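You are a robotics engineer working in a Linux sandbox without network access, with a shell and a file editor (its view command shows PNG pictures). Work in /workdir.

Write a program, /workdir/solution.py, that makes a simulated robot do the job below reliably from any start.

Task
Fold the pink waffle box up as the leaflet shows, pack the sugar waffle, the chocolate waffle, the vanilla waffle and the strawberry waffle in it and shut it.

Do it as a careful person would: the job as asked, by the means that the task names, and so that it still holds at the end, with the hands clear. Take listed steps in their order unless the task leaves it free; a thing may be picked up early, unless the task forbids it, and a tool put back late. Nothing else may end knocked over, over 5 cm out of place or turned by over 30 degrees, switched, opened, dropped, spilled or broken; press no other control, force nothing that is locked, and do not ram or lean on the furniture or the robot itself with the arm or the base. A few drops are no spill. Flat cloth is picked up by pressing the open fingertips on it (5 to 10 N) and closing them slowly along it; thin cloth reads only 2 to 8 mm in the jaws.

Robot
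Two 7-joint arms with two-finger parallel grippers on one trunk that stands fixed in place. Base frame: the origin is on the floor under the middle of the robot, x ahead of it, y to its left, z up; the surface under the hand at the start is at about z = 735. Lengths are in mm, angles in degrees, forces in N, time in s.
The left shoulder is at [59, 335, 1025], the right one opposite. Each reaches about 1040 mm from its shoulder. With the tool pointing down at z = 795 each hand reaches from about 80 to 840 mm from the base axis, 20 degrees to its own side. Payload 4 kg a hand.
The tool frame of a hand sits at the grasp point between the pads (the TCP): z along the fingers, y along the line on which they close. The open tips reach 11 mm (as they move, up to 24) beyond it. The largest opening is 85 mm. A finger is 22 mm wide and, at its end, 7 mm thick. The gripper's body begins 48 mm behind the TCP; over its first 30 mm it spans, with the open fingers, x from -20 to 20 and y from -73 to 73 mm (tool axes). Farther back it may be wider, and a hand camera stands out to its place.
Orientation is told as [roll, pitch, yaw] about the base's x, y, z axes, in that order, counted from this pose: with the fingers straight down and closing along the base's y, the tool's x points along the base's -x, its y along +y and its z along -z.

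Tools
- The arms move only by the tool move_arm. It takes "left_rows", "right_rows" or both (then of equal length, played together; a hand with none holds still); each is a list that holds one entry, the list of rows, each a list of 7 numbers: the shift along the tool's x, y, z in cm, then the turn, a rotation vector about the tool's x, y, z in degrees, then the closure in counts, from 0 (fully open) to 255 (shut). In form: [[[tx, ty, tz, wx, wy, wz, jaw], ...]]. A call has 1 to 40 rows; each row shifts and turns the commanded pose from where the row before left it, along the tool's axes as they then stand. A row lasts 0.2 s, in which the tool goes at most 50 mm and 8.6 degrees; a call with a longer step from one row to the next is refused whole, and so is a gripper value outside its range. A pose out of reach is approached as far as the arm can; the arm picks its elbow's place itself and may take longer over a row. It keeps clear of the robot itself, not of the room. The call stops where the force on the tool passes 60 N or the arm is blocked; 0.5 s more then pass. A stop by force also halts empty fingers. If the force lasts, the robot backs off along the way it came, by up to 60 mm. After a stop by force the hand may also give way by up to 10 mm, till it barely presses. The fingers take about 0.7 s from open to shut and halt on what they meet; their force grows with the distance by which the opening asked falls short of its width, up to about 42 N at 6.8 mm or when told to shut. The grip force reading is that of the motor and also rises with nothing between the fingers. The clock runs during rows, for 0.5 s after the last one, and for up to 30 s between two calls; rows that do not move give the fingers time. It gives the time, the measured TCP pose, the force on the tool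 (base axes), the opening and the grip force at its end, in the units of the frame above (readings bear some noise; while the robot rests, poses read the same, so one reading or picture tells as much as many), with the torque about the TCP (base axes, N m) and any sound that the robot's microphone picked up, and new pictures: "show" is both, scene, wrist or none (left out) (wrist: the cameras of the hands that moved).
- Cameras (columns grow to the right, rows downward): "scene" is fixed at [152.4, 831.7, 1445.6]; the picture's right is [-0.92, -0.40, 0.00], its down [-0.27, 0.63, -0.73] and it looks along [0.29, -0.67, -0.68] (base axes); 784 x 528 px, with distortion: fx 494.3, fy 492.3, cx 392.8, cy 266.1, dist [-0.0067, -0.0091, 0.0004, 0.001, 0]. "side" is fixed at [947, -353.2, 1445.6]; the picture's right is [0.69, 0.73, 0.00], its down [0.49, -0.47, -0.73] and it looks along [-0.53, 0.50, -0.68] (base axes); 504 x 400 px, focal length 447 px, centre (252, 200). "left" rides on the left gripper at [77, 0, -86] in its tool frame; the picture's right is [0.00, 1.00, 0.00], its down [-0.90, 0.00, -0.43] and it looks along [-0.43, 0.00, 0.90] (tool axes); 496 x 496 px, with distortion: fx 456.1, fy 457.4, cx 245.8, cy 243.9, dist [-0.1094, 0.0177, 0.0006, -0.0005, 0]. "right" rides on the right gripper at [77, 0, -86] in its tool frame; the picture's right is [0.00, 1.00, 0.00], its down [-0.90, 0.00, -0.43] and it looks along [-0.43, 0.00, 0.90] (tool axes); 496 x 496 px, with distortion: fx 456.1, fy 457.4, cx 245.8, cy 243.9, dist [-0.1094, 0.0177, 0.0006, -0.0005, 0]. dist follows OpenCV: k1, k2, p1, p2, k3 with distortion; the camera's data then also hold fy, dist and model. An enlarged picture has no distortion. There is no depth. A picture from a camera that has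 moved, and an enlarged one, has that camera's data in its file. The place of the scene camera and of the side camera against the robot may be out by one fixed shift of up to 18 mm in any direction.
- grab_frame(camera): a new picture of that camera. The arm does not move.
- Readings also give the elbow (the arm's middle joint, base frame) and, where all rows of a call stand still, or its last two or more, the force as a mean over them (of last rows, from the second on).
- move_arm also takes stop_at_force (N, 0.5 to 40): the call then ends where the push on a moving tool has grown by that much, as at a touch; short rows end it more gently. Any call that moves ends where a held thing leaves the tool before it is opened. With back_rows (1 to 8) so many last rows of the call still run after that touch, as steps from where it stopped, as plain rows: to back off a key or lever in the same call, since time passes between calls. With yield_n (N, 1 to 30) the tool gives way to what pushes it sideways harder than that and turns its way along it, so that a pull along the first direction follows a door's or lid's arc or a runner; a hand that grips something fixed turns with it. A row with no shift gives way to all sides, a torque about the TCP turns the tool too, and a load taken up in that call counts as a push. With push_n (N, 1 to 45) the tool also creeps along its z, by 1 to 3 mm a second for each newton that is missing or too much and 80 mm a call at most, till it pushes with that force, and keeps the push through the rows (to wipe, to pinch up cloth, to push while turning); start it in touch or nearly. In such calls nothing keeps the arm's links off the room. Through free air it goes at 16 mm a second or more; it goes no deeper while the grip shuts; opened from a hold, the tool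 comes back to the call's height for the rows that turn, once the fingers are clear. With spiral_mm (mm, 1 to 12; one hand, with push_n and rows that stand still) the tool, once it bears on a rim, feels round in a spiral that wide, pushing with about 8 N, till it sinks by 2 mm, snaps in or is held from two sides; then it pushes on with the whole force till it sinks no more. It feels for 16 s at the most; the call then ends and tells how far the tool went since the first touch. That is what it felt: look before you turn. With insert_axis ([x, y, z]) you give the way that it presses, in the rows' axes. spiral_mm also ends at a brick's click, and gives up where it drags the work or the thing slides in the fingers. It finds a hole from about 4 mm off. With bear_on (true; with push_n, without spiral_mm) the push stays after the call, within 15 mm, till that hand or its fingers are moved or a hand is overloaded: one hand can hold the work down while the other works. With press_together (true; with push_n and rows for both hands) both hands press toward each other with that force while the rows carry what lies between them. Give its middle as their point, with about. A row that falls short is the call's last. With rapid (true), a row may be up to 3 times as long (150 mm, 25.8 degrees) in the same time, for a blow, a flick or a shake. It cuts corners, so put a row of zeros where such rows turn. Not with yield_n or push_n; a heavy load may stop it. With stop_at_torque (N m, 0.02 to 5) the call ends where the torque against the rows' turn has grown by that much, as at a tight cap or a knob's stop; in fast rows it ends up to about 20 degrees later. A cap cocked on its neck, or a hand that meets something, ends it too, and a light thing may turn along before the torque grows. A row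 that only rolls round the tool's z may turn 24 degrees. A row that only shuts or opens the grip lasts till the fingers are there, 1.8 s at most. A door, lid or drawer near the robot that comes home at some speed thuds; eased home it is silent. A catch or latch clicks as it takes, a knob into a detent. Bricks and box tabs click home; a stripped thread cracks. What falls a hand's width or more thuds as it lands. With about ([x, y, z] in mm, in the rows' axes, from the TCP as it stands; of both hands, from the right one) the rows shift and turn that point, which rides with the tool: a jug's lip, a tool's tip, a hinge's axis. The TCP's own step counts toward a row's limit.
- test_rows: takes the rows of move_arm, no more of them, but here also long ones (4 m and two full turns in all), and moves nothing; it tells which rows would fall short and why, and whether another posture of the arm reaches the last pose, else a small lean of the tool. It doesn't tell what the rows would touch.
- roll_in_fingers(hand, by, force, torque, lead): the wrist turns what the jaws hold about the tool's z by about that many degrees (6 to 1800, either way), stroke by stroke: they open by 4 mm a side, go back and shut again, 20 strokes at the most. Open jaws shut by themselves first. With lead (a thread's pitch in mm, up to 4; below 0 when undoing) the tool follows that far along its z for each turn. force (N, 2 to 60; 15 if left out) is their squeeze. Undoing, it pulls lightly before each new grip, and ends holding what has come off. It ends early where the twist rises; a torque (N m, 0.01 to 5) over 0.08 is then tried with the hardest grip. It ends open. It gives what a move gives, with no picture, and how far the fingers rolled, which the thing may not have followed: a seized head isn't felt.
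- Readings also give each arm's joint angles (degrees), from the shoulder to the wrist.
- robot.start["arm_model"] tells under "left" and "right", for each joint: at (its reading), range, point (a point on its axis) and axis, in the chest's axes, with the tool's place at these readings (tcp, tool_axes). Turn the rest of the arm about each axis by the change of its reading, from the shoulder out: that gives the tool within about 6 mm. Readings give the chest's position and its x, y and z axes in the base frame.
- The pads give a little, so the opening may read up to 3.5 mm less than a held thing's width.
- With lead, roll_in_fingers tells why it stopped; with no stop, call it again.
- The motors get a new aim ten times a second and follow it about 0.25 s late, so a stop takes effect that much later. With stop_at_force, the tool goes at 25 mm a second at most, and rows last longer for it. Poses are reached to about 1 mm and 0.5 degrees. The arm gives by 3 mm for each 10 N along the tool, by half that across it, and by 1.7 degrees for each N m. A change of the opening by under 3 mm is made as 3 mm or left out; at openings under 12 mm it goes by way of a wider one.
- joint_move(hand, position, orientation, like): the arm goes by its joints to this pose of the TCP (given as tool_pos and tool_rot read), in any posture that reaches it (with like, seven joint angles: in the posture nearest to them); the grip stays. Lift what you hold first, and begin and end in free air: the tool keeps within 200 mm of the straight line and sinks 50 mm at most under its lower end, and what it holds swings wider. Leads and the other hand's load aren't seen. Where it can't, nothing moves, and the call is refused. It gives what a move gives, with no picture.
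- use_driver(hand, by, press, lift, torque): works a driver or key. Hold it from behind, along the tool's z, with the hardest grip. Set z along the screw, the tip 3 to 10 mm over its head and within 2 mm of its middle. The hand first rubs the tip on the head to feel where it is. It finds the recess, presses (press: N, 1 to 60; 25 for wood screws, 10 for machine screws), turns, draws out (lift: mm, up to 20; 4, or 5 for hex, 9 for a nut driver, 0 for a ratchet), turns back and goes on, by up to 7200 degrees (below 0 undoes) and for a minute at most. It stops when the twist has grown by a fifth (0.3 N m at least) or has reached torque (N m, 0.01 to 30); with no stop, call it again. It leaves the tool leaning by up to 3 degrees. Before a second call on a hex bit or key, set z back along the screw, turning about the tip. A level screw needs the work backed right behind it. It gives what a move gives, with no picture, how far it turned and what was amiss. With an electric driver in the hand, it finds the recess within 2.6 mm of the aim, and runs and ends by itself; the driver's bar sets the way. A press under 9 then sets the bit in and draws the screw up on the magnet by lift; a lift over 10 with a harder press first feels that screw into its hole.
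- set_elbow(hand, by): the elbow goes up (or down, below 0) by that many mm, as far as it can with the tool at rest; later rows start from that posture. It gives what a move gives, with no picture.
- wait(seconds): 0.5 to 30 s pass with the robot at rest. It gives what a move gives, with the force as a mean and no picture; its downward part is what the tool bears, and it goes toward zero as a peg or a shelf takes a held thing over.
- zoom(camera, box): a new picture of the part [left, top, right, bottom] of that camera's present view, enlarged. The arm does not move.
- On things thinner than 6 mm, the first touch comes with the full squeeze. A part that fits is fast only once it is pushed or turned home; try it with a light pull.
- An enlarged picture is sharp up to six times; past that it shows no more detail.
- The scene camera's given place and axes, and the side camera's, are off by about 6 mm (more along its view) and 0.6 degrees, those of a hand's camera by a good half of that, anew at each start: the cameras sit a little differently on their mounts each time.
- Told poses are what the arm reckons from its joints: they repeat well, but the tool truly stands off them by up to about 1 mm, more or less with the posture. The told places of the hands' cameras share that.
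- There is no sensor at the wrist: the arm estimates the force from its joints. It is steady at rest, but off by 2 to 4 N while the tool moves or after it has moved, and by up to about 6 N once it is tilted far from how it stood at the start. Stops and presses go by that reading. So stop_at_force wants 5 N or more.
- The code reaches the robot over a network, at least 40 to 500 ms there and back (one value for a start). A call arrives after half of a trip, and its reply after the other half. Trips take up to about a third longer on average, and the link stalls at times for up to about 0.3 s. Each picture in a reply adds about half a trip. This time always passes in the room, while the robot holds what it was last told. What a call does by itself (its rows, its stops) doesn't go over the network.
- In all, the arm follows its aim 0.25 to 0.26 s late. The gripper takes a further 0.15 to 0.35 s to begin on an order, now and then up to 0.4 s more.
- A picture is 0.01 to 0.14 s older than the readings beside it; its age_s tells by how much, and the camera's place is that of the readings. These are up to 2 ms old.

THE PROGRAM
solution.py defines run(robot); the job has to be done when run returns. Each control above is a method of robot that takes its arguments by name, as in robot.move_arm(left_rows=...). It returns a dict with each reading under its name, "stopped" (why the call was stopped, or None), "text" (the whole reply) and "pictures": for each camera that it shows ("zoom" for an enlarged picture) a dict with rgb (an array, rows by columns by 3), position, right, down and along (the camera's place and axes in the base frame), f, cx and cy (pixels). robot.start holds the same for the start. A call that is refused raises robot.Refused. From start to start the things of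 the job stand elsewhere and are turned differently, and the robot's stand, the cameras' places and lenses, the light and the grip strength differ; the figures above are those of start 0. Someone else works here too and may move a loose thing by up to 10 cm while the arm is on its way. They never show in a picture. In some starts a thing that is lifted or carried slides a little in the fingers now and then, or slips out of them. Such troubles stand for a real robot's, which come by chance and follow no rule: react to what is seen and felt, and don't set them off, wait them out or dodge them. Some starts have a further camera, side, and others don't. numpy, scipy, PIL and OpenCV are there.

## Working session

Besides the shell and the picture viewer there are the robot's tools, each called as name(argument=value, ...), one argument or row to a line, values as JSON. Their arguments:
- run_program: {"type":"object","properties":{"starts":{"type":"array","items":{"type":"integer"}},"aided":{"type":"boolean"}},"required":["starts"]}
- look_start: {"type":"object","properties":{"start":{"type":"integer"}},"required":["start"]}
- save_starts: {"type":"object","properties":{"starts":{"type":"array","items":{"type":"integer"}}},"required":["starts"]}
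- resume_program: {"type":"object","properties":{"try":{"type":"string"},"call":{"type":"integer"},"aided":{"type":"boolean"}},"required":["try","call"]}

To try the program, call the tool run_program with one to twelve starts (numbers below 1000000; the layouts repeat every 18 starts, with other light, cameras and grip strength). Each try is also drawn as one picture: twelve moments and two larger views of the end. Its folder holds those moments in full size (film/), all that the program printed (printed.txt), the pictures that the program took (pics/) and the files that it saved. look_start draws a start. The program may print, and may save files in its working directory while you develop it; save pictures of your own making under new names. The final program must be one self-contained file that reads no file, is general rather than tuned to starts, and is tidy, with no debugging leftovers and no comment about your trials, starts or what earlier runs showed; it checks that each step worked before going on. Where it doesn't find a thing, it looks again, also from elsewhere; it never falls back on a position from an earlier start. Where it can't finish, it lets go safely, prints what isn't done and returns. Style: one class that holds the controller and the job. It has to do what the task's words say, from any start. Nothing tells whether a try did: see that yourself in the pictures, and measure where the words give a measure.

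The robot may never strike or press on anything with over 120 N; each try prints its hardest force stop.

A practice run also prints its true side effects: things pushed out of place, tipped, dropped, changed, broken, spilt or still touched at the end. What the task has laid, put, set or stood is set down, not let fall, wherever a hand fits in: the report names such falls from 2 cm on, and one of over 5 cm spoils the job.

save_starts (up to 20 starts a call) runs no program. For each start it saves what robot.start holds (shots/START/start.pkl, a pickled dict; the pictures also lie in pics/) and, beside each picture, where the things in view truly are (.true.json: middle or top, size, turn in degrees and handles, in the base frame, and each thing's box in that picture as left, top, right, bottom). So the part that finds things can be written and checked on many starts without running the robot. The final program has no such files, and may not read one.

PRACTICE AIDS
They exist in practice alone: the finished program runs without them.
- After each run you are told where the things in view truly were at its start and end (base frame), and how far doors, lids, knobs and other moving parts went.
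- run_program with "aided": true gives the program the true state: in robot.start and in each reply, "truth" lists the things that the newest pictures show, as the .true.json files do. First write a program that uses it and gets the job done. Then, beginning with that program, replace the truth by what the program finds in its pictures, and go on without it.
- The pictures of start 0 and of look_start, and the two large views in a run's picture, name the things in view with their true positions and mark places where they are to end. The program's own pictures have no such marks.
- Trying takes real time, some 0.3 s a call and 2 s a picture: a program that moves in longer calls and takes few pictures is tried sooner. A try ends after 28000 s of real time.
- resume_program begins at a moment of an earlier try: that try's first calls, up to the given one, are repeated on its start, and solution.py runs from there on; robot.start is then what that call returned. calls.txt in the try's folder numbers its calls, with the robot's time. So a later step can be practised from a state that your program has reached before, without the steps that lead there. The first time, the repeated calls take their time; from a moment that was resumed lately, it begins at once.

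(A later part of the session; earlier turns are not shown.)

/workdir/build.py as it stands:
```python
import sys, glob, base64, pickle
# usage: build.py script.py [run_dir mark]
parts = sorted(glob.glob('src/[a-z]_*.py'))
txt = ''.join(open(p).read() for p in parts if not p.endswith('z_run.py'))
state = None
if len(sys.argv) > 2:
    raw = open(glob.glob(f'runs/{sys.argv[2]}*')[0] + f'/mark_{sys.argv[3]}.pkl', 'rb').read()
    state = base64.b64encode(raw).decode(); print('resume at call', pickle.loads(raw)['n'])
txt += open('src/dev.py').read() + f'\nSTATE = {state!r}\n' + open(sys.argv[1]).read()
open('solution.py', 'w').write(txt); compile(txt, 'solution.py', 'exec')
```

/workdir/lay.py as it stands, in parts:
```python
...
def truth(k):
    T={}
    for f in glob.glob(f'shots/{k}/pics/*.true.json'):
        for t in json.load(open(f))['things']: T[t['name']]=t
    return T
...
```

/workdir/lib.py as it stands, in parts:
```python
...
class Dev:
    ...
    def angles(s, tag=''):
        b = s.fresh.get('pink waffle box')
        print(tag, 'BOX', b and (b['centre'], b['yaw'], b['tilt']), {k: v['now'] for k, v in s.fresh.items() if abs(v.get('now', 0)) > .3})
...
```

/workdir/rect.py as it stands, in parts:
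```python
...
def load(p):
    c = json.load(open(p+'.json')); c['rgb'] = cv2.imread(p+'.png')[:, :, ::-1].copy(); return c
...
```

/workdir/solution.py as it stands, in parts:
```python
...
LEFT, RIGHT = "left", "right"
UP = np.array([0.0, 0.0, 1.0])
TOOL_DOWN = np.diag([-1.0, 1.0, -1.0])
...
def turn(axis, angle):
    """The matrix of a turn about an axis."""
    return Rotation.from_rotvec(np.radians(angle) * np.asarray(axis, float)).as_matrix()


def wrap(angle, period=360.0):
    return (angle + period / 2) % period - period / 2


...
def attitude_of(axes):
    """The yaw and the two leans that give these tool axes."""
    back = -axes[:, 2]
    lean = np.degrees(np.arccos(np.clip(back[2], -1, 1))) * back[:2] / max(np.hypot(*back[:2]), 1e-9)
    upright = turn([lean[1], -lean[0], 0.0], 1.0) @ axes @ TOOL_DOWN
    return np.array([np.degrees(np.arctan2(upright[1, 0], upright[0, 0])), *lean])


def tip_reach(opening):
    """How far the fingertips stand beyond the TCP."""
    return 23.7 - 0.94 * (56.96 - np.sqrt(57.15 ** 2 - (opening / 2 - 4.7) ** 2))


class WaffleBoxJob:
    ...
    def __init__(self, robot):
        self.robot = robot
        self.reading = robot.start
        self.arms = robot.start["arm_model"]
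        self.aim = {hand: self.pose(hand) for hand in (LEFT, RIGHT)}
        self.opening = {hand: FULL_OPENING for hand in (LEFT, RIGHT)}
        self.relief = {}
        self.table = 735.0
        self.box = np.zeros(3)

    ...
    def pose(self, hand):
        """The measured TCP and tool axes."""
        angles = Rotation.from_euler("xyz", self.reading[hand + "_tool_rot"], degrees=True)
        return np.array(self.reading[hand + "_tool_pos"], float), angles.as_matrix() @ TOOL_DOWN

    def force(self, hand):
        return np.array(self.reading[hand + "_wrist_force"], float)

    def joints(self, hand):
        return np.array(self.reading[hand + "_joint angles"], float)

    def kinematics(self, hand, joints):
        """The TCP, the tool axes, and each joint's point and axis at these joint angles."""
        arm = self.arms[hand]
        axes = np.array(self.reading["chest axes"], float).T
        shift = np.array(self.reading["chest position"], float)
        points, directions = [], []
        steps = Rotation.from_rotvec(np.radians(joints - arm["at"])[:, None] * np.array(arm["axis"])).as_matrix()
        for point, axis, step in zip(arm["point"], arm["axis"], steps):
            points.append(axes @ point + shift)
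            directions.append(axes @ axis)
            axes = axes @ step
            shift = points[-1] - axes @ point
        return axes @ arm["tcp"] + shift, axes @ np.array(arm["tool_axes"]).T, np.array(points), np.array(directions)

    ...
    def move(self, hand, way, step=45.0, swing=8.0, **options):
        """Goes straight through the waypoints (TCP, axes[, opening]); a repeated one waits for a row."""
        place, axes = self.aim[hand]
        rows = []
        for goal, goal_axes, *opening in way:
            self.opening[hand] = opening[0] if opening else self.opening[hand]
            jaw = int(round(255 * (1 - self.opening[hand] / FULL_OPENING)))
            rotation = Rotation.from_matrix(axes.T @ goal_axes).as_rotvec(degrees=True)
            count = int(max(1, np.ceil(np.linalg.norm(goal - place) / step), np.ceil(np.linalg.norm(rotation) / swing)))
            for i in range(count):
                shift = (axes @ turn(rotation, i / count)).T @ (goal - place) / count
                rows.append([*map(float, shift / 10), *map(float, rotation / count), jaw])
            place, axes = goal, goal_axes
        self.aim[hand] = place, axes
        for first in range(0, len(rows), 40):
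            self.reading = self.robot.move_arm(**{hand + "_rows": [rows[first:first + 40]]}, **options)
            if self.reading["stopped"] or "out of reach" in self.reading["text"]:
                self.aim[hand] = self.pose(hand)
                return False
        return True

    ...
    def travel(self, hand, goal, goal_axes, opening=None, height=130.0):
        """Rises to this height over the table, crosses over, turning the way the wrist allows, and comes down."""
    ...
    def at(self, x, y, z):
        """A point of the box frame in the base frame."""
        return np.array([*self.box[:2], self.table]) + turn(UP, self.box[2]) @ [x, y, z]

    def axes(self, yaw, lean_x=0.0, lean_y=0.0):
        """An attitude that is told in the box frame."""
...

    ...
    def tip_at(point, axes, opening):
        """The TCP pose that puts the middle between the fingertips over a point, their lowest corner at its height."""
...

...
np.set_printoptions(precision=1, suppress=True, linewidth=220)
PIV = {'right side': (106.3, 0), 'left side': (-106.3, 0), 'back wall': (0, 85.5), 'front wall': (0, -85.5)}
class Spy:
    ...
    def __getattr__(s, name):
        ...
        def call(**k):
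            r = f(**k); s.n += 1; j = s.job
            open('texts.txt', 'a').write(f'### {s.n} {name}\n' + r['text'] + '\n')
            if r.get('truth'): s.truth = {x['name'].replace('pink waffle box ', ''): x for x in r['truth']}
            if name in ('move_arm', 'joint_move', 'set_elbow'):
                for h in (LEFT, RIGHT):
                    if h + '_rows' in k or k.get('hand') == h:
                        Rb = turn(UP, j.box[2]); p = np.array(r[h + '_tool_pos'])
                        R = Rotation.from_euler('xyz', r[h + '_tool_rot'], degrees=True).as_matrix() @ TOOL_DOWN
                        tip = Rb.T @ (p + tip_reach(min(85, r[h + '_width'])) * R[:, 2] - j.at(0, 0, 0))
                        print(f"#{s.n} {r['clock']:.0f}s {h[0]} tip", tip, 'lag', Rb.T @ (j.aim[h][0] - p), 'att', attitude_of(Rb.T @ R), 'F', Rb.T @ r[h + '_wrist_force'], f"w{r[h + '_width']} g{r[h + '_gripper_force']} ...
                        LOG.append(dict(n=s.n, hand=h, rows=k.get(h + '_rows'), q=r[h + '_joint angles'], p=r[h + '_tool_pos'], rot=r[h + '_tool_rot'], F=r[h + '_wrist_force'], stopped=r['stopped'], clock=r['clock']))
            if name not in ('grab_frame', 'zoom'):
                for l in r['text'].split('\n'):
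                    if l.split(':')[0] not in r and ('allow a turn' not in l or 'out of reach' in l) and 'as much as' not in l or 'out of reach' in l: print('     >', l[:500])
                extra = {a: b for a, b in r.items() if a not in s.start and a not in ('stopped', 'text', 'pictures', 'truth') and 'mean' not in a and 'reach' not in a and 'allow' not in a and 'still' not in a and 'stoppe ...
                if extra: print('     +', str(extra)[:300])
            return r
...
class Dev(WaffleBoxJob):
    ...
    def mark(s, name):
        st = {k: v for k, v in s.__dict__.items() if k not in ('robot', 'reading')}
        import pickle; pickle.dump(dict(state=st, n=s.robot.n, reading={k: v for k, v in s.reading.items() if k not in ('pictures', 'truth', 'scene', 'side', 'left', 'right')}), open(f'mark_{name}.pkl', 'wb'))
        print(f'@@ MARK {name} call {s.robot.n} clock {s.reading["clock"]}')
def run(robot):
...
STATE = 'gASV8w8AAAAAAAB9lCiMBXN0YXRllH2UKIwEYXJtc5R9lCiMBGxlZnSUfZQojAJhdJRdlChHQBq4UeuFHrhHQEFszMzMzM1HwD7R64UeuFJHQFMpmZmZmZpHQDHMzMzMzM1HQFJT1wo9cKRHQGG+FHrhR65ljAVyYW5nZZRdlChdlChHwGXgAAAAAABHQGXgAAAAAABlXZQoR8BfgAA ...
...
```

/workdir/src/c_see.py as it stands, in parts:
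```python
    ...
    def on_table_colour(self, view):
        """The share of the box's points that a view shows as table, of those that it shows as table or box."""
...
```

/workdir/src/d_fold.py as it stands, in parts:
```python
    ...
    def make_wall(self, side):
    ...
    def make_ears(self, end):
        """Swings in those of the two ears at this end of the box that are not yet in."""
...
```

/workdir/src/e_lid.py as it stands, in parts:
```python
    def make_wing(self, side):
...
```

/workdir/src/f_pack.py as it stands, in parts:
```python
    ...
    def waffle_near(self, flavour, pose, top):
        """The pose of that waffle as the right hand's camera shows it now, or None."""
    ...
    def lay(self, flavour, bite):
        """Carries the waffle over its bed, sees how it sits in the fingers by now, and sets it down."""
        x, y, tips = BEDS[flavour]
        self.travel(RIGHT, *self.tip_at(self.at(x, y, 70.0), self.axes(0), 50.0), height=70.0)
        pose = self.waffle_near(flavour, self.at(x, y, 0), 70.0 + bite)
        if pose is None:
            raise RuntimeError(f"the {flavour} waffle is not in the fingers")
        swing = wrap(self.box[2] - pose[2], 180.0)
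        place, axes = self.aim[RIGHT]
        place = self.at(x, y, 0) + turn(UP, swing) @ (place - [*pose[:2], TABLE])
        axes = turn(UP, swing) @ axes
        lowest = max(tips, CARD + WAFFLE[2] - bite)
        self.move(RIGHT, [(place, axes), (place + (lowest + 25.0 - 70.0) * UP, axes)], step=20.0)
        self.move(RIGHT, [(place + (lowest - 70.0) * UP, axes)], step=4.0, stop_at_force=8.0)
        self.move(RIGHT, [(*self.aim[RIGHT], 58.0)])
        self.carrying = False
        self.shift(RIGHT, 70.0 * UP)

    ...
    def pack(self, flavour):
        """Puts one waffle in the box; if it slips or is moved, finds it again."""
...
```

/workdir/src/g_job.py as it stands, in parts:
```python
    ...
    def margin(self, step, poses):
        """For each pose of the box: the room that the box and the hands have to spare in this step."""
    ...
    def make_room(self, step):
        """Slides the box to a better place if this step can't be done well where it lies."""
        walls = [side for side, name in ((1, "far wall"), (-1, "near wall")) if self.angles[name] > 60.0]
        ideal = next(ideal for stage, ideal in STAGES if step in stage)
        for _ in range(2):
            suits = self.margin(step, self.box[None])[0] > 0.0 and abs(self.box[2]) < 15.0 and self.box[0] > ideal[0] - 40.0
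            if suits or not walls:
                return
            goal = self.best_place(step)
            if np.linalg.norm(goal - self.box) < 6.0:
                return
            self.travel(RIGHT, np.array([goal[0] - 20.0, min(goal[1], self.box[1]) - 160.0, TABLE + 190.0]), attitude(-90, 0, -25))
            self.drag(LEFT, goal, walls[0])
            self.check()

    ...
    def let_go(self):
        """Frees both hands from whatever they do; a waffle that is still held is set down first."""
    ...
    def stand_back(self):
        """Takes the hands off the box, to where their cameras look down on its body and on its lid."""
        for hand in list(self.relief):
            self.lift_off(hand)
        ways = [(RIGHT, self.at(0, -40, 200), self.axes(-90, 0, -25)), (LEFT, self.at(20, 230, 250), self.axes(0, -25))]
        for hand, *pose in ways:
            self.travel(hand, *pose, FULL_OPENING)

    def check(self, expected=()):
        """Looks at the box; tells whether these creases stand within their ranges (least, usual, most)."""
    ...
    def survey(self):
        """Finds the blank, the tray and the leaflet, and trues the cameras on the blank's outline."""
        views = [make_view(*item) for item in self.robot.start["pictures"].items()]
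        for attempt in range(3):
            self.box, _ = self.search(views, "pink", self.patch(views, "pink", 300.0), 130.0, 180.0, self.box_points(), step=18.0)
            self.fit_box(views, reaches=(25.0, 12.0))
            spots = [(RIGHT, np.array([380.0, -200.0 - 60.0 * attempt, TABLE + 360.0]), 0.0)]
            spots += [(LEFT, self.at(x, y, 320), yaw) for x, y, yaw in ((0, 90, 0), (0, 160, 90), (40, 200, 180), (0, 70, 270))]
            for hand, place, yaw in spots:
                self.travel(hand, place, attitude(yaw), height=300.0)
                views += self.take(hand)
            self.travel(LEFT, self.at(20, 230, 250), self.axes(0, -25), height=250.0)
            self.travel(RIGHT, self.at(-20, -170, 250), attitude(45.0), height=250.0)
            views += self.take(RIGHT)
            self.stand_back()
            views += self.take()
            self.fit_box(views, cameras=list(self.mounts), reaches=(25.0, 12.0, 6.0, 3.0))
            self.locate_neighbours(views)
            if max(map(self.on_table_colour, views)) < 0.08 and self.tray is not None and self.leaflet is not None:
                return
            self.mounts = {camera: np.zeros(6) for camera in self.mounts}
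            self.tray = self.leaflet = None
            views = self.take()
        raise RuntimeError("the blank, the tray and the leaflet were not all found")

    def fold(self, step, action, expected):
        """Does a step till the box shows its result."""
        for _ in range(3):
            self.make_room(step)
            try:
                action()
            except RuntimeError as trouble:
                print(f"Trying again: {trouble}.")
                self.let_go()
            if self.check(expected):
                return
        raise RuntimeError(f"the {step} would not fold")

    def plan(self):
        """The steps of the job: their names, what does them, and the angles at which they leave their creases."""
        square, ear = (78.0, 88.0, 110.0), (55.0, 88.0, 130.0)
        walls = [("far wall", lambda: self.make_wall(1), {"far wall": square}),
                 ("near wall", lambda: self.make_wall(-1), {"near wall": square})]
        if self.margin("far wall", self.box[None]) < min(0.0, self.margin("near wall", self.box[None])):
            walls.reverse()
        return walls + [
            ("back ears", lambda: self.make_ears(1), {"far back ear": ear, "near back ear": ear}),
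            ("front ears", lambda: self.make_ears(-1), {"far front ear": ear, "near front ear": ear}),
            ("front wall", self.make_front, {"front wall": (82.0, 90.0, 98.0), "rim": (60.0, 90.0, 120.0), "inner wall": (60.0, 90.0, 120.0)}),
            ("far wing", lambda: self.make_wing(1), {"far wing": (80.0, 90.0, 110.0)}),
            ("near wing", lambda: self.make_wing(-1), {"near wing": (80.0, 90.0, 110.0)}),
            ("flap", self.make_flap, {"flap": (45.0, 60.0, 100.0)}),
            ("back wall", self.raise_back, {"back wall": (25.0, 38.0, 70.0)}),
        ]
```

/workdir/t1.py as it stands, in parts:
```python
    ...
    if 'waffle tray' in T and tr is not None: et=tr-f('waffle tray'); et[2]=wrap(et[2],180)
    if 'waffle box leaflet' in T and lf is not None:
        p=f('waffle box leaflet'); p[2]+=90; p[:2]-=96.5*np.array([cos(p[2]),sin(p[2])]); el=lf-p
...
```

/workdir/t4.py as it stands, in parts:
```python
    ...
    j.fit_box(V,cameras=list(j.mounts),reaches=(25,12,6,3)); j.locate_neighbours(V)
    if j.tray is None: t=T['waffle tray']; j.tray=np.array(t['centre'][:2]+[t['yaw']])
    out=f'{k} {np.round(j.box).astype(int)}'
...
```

```bash
cd /workdir; python3 - <<'E'
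s=open('src/g_job.py').read()
s=s.replace("self.at(0, -40, 200), self.axes(-90, 0, -25)","self.at(0, -40, 235), self.axes(-90, 0, -25)")
s=s[:s.index('    def fold(self')]+'''    def fold(self, step, action, expected):
        """Does a step till the box shows its result."""
        for _ in range(3):
            self.make_room(step)
            try:
                action()
            except RuntimeError as trouble:
                print(f"Trying again: {trouble}.")
                self.let_go()
            if self.check(expected):
                return
        raise RuntimeError(f"the {step} would not fold")

    def plan(self):
        """The steps of the job: their names, what does them, and the angles at which they leave their creases."""
        square, ear, wing, rolled = (78.0, 88.0, 110.0), (55.0, 88.0, 130.0), (80.0, 90.0, 110.0), (60.0, 90.0, 120.0)
        walls = [("far wall", lambda: self.make_wall(1), {"far wall": square}),
                 ("near wall", lambda: self.make_wall(-1), {"near wall": square})]
        if self.margin("far wall", self.box[None]) < min(0.0, self.margin("near wall", self.box[None])):
            walls.reverse()
        return walls + [
            ("back ears", lambda: self.make_ears(1), {"far back ear": ear, "near back ear": ear}),
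            ("front ears", lambda: self.make_ears(-1), {"far front ear": ear, "near front ear": ear}),
            ("front wall", self.make_front, {"front wall": (82.0, 90.0, 98.0), "rim": rolled, "inner wall": rolled}),
            ("far wing", lambda: self.make_wing(1), {"far wing": wing}),
            ("near wing", lambda: self.make_wing(-1), {"near wing": wing}),
            ("flap", self.make_flap, {"flap": (45.0, 60.0, 100.0)}),
            ("back wall", self.raise_back, {"back wall": (25.0, 38.0, 70.0)}),
            ("packing", self.pack_all, {}),
            ("lid", self.shut_lid, {"back wall": (80.0, 88.0, 98.0), "lid": (84.0, 93.0, 105.0), "flap": rolled}),
        ]
'''
open('src/g_job.py','w').write(s)
s=open('src/f_pack.py').read()
s=s.replace('''        self.travel(RIGHT, *self.tip_at(self.at(x, y, 70.0), self.axes(0), 50.0), height=70.0)
        pose = self.waffle_near(flavour, self.at(x, y, 0), 70.0 + bite)
''','''        for _ in range(2):
            before = self.box
            self.travel(RIGHT, *self.tip_at(self.at(x, y, 70.0), self.axes(0), 50.0), height=70.0)
            self.locate_box(self.take())
            if np.linalg.norm(self.box - before) < 6.0:
                break
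        pose = self.waffle_near(flavour, self.at(x, y, 0), 70.0 + bite)
''')
s+='''
    def pack_all(self):
        for flavour in BEDS:
            self.pack(flavour)
'''
open('src/f_pack.py','w').write(s)
E
cat > src/dev.py <<'E'

# ======================================================================== development only
import json, pickle, base64, time, traceback, builtins
np.set_printoptions(precision=1, suppress=True, linewidth=220)
PIV = {'right side': (106.3, 0), 'left side': (-106.3, 0), 'back wall': (0, 85.5), 'front wall': (0, -85.5)}
TRUE = {'far wall': 'right side', 'near wall': 'left side', 'far front ear': 'right front ear', 'far back ear': 'right back ear', 'near front ear': 'left front ear',
        'near back ear': 'left back ear', 'rim': 'wall top', 'far wing': 'right lid wing', 'near wing': 'left lid wing', 'flap': 'lid flap'}
def log(*a):
    with open('log.txt', 'a') as f: builtins.print(*a, file=f)
def print(*a):
    builtins.print(*a); log('PRINT', *a)
def segd(a, b, c, d):
    t = np.linspace(0, 1, 25)[:, None]; return np.linalg.norm((a + t * (b - a))[:, None] - (c + t * (d - c))[None], axis=2).min()
class Spy:
    def __init__(s, robot):
        s.r = robot; s.start = dict(robot.start); s.Refused = robot.Refused; s.job = None; s.n = 0; s.truth = {}; s.note(robot.start)
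    def note(s, r):
        for x in r.get('truth') or []: s.truth[x['name'].replace('pink waffle box ', '')] = dict(x, n=s.n)
    def __getattr__(s, name):
        f = getattr(s.r, name)
        def call(**k):
            r = f(**k); s.n += 1; j = s.job; s.note(r)
            open('texts.txt', 'a').write(f'### {s.n} {name}\n' + r['text'] + '\n')
            if name in ('move_arm', 'joint_move', 'set_elbow'):
                ch = []
                for h in (LEFT, RIGHT):
                    tcp, ax, pts, _ = j.kinematics(h, np.array(r[h + '_joint angles'])); ch.append([pts[1], pts[3], pts[5], tcp - 100 * ax[:, 2]])
                gap = min(segd(*ch[0][a:a + 2], *ch[1][b:b + 2]) for a in range(3) for b in range(3))
                for h in (LEFT, RIGHT):
                    if h + '_rows' in k or k.get('hand') == h:
                        Rb = turn(UP, j.box[2]); p = np.array(r[h + '_tool_pos'])
                        R = Rotation.from_euler('xyz', r[h + '_tool_rot'], degrees=True).as_matrix() @ TOOL_DOWN
                        tip = Rb.T @ (p + tip_reach(min(85, r[h + '_width'])) * R[:, 2] - j.at(0, 0, 0))
                        log(f"#{s.n} {r['clock']:.0f}s {h[0]} tip", tip, 'lag', Rb.T @ (j.aim[h][0] - p), 'att', np.round(attitude_of(Rb.T @ R)).astype(int), 'F', Rb.T @ r[h + '_wrist_force'], f"w{r[h + '_width']} g{r[h + '_gripper_force']}", 'q', np.round(r[h + '_joint angles']).astype(int), f'gap{gap:.0f}', ('STOP ' + r['stopped'][:90] if 'as much as' not in r['stopped'] else 'touch') if r['stopped'] else '')
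            if name not in ('grab_frame', 'zoom'):
                for l in r['text'].split('\n'):
                    if l.split(':')[0] not in r and ('allow a turn' not in l or 'out of reach' in l) and 'as much as' not in l or 'out of reach' in l: log('     >', l[:300])
            if r.get('heard'): log('     HEARD', r['heard'])
            return r
        return call
class Dev(WaffleBoxJob):
    def true_box(s):
        T = s.robot.truth; b = T.get('pink waffle box')
        if not b: return None
        A = [(0, 0)]; P = [b['centre'][:2]]
        for k, v in PIV.items():
            if k in T and T[k]['n'] > b['n'] - 4: A.append(v); P.append(T[k]['pivot'][:2])
        A = np.array(A, float); P = np.array(P, float)
        f = lambda x: np.r_[(A @ turn(UP, x[2])[:2, :2].T + x[:2] - P).ravel(), x[2] - b['yaw']]
        return least_squares(f, [*b['centre'][:2], b['yaw']]).x
    def true_angles(s):
        T = s.robot.truth
        return {k: T[TRUE.get(k, k)]['now'] for k in PANELS if TRUE.get(k, k) in T and T[TRUE.get(k, k)]['n'] > s.robot.n - 5}
    def take(s, *cams):
        views = super().take(*cams); s.shots += 1
        pickle.dump(dict(views=[dict(camera=v['camera'], lens=v['lens'], position=v['position'], axes=v['axes'], png=cv2.imencode('.png', v['rgb'])[1]) for v in views], truth=s.robot.truth, true_box=s.true_box(), true_angles=s.true_angles(), box=s.box, angles=dict(s.angles), mounts=dict(s.mounts), n=s.robot.n, step=s.now), open(f'shot_{s.robot.n:04d}.pkl', 'wb'))
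        return views
    def fit_box(s, *a, **k):
        s.agree = super().fit_box(*a, **k); return s.agree
    def locate_box(s, views, creases=()):
        t0 = time.process_time(); ok = super().locate_box(views, creases); t = s.true_box(); A = s.true_angles(); sh = lambda k: ''.join(w[0] for w in k.split()) + (k[-3] if ' w' in k else '') if ' ' in k else k
        log(f'== #{s.robot.n} {s.now} ok={ok} box', s.box, 'err', None if t is None else s.box - t, f'len {s.agree:.0f} wood', np.array([100 * s.on_table_colour(v) for v in views]).astype(int), ' '.join(f'{sh(k)}={s.angles[k]:.0f}/{A.get(k, "?")}' for k in PANELS if k in creases or abs(s.angles[k] - A.get(k, s.angles[k])) > 5), f'cpu{time.process_time() - t0:.1f}')
        return ok
    def locate_neighbours(s, views):
        old = s.tray, s.leaflet; super().locate_neighbours(views); T = s.robot.truth
        for k, a, b in (('waffle tray', old[0], s.tray), ('waffle box leaflet', old[1], s.leaflet)):
            t = T.get(k); t = t and (t['centre'][:2], t['yaw'])
            if a is not b or t != s.last.get(k): log('   ', k, b, 'true', t)
            s.last[k] = t
    def find_waffles(s, view, *a, **k):
        found = super().find_waffles(view, *a, **k); T = s.robot.truth
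        log('   waffles', *[f"{fl[:4]} {p} " + (f"err {np.r_[p[:2] - T[fl + ' waffle']['centre'][:2], wrap(p[2] - T[fl + ' waffle']['yaw'], 180)]}" if fl + ' waffle' in T else '') for p, fl in found])
        return found
    def drag(s, hand, goal, side):
        log('DRAG', s.box, '->', goal); super().drag(hand, goal, side)
    def make_room(s, step):
        super().make_room(step); log('STEP', step, 'box', s.box, 'margin', s.margin(step, s.box[None]))
    def mark(s, name):
        st = {k: v for k, v in s.__dict__.items() if k not in ('robot', 'reading')}
        pickle.dump(dict(state=st, n=s.robot.n, reading={k: v for k, v in s.reading.items() if k not in ('pictures', 'truth', 'scene', 'side', 'left', 'right')}), open(f'mark_{name.replace(" ", "_")}.pkl', 'wb'))
        log(f'@@ MARK {name} call {s.robot.n} clock {s.reading["clock"]}')
def run(robot):
    saved = pickle.loads(base64.b64decode(STATE)) if STATE else None
    spy = Spy(robot)
    if saved: spy.start = {'pictures': {}, 'arm_model': saved['state']['arms'], **saved['reading'], **spy.start}; spy.n = saved['n']
    j = Dev(spy); spy.job = j; j.done = []; j.shots = 0; j.now = 'survey'; j.last = {}
    if saved: j.__dict__.update(saved['state'])
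    try:
        script(j)
    except RuntimeError as e:
        print('TROUBLE', e)
    except Exception:
        print(traceback.format_exc())
def whole(j, until=None):
    if not j.done:
        j.survey(); j.done.append('survey'); j.locate_box(j.take()); log('MOUNTS', {k: np.round(v, 2).tolist() for k, v in j.mounts.items()}); j.mark('survey')
    for step in j.plan():
        if step[0] not in j.done:
            j.now = step[0]; j.fold(*step); j.done.append(step[0]); j.mark(step[0])
            if step[0] == until: return
    print('ALL DONE, clicks', j.clicks)
E
cat > exp.py <<'E'
def script(j):
    whole(j)
E
python3 build.py exp.py; cat > fake.py <<'E'
# dry run against a kinematic stand-in: catches typos before a real try
import sys,pickle,os,numpy as np,json
k=int(sys.argv[1]); src=open('/workdir/solution.py').read(); os.makedirs('/tmp/fake',exist_ok=True); os.chdir('/tmp/fake'); os.system('rm -f /tmp/fake/*')
G={}; exec(compile(src,'solution.py','exec'),G)
class R:
    Refused=KeyError
    def __init__(s):
        s.start=pickle.load(open(f'/workdir/shots/{k}/start.pkl','rb')); s.r={a:b for a,b in s.start.items() if a not in('pictures','arm_model')}; s.r['text']=''
    def move_arm(s,**kw):
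        from scipy.spatial.transform import Rotation as Ro
        s.r=dict(s.r)
        for h in('left','right'):
            if h+'_rows' in kw:
                rows=kw[h+'_rows'][0]; assert 1<=len(rows)<=40
                p=np.array(s.r[h+'_tool_pos']); A=Ro.from_euler('xyz',s.r[h+'_tool_rot'],degrees=True).as_matrix()@G['TOOL_DOWN']
                for w in rows:
                    assert np.linalg.norm(w[:3])<=5 and np.linalg.norm(w[3:6])<=8.6 and 0<=w[6]<=255,w
                    p=p+A@w[:3]*10; A=A@Ro.from_rotvec(w[3:6],degrees=True).as_matrix()
                s.r[h+'_tool_pos']=list(p); s.r[h+'_tool_rot']=list(Ro.from_matrix(A@G['TOOL_DOWN']).as_euler('xyz',degrees=True)); s.r[h+'_wrist_force']=[0,0,kw.get('push_n',0)]
                s.r['clock']+=.2*len(rows)+.7
        json.dumps(kw); return s.r
    def wait(s,seconds): assert .5<=seconds<=30; s.r['clock']+=seconds; return s.r
    def grab_frame(s,camera): return dict(s.r,pictures={camera:s.start['pictures'][camera]})
J=G['WaffleBoxJob']; real=J.locate_box
def lb(s,v,c=()):
    a=dict(s.angles); b=s.box
    if not hasattr(s,'once') and c: s.once=1; real(s,v,c)
    s.angles=a; s.box=b; return True
J.locate_box=lb; J.packed=lambda s:set(G['BEDS']); J.waffle_near=lambda s,f,p,t:np.array([p[0],p[1],s.box[2]])
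r=R(); G['run'](r); print('clock',r.r['clock'])
E
time python3 fake.py 9; grep -c . /tmp/fake/log.txt; grep -E "STEP|DRAG|PRINT" /tmp/fake/log.txt
```

```text
ALL DONE, clicks 0
clock 559.0
497
STEP far wall box [387.7 273.5  -5.2] margin [58.3]
DRAG [387.7 273.5  -5.2] -> [452. 196.   0.]
STEP near wall box [452. 196.   0.] margin [8.5]
STEP back ears box [452. 196.   0.] margin [7.9]
STEP front ears box [452. 196.   0.] margin [8.]
STEP front wall box [452. 196.   0.] margin [6.9]
STEP far wing box [452. 196.   0.] margin [16.4]
DRAG [452. 196.   0.] -> [492.  98.   0.]
STEP near wing box [492.  98.   0.] margin [19.3]
STEP flap box [492.  98.   0.] margin [19.3]
STEP back wall box [492.  98.   0.] margin [19.3]
STEP packing box [492.  98.   0.] margin [19.3]
STEP lid box [492.  98.   0.] margin [19.3]
PRINT ALL DONE, clicks 0
real	0m22.755s
user	0m21.820s
sys	0m1.805s
```

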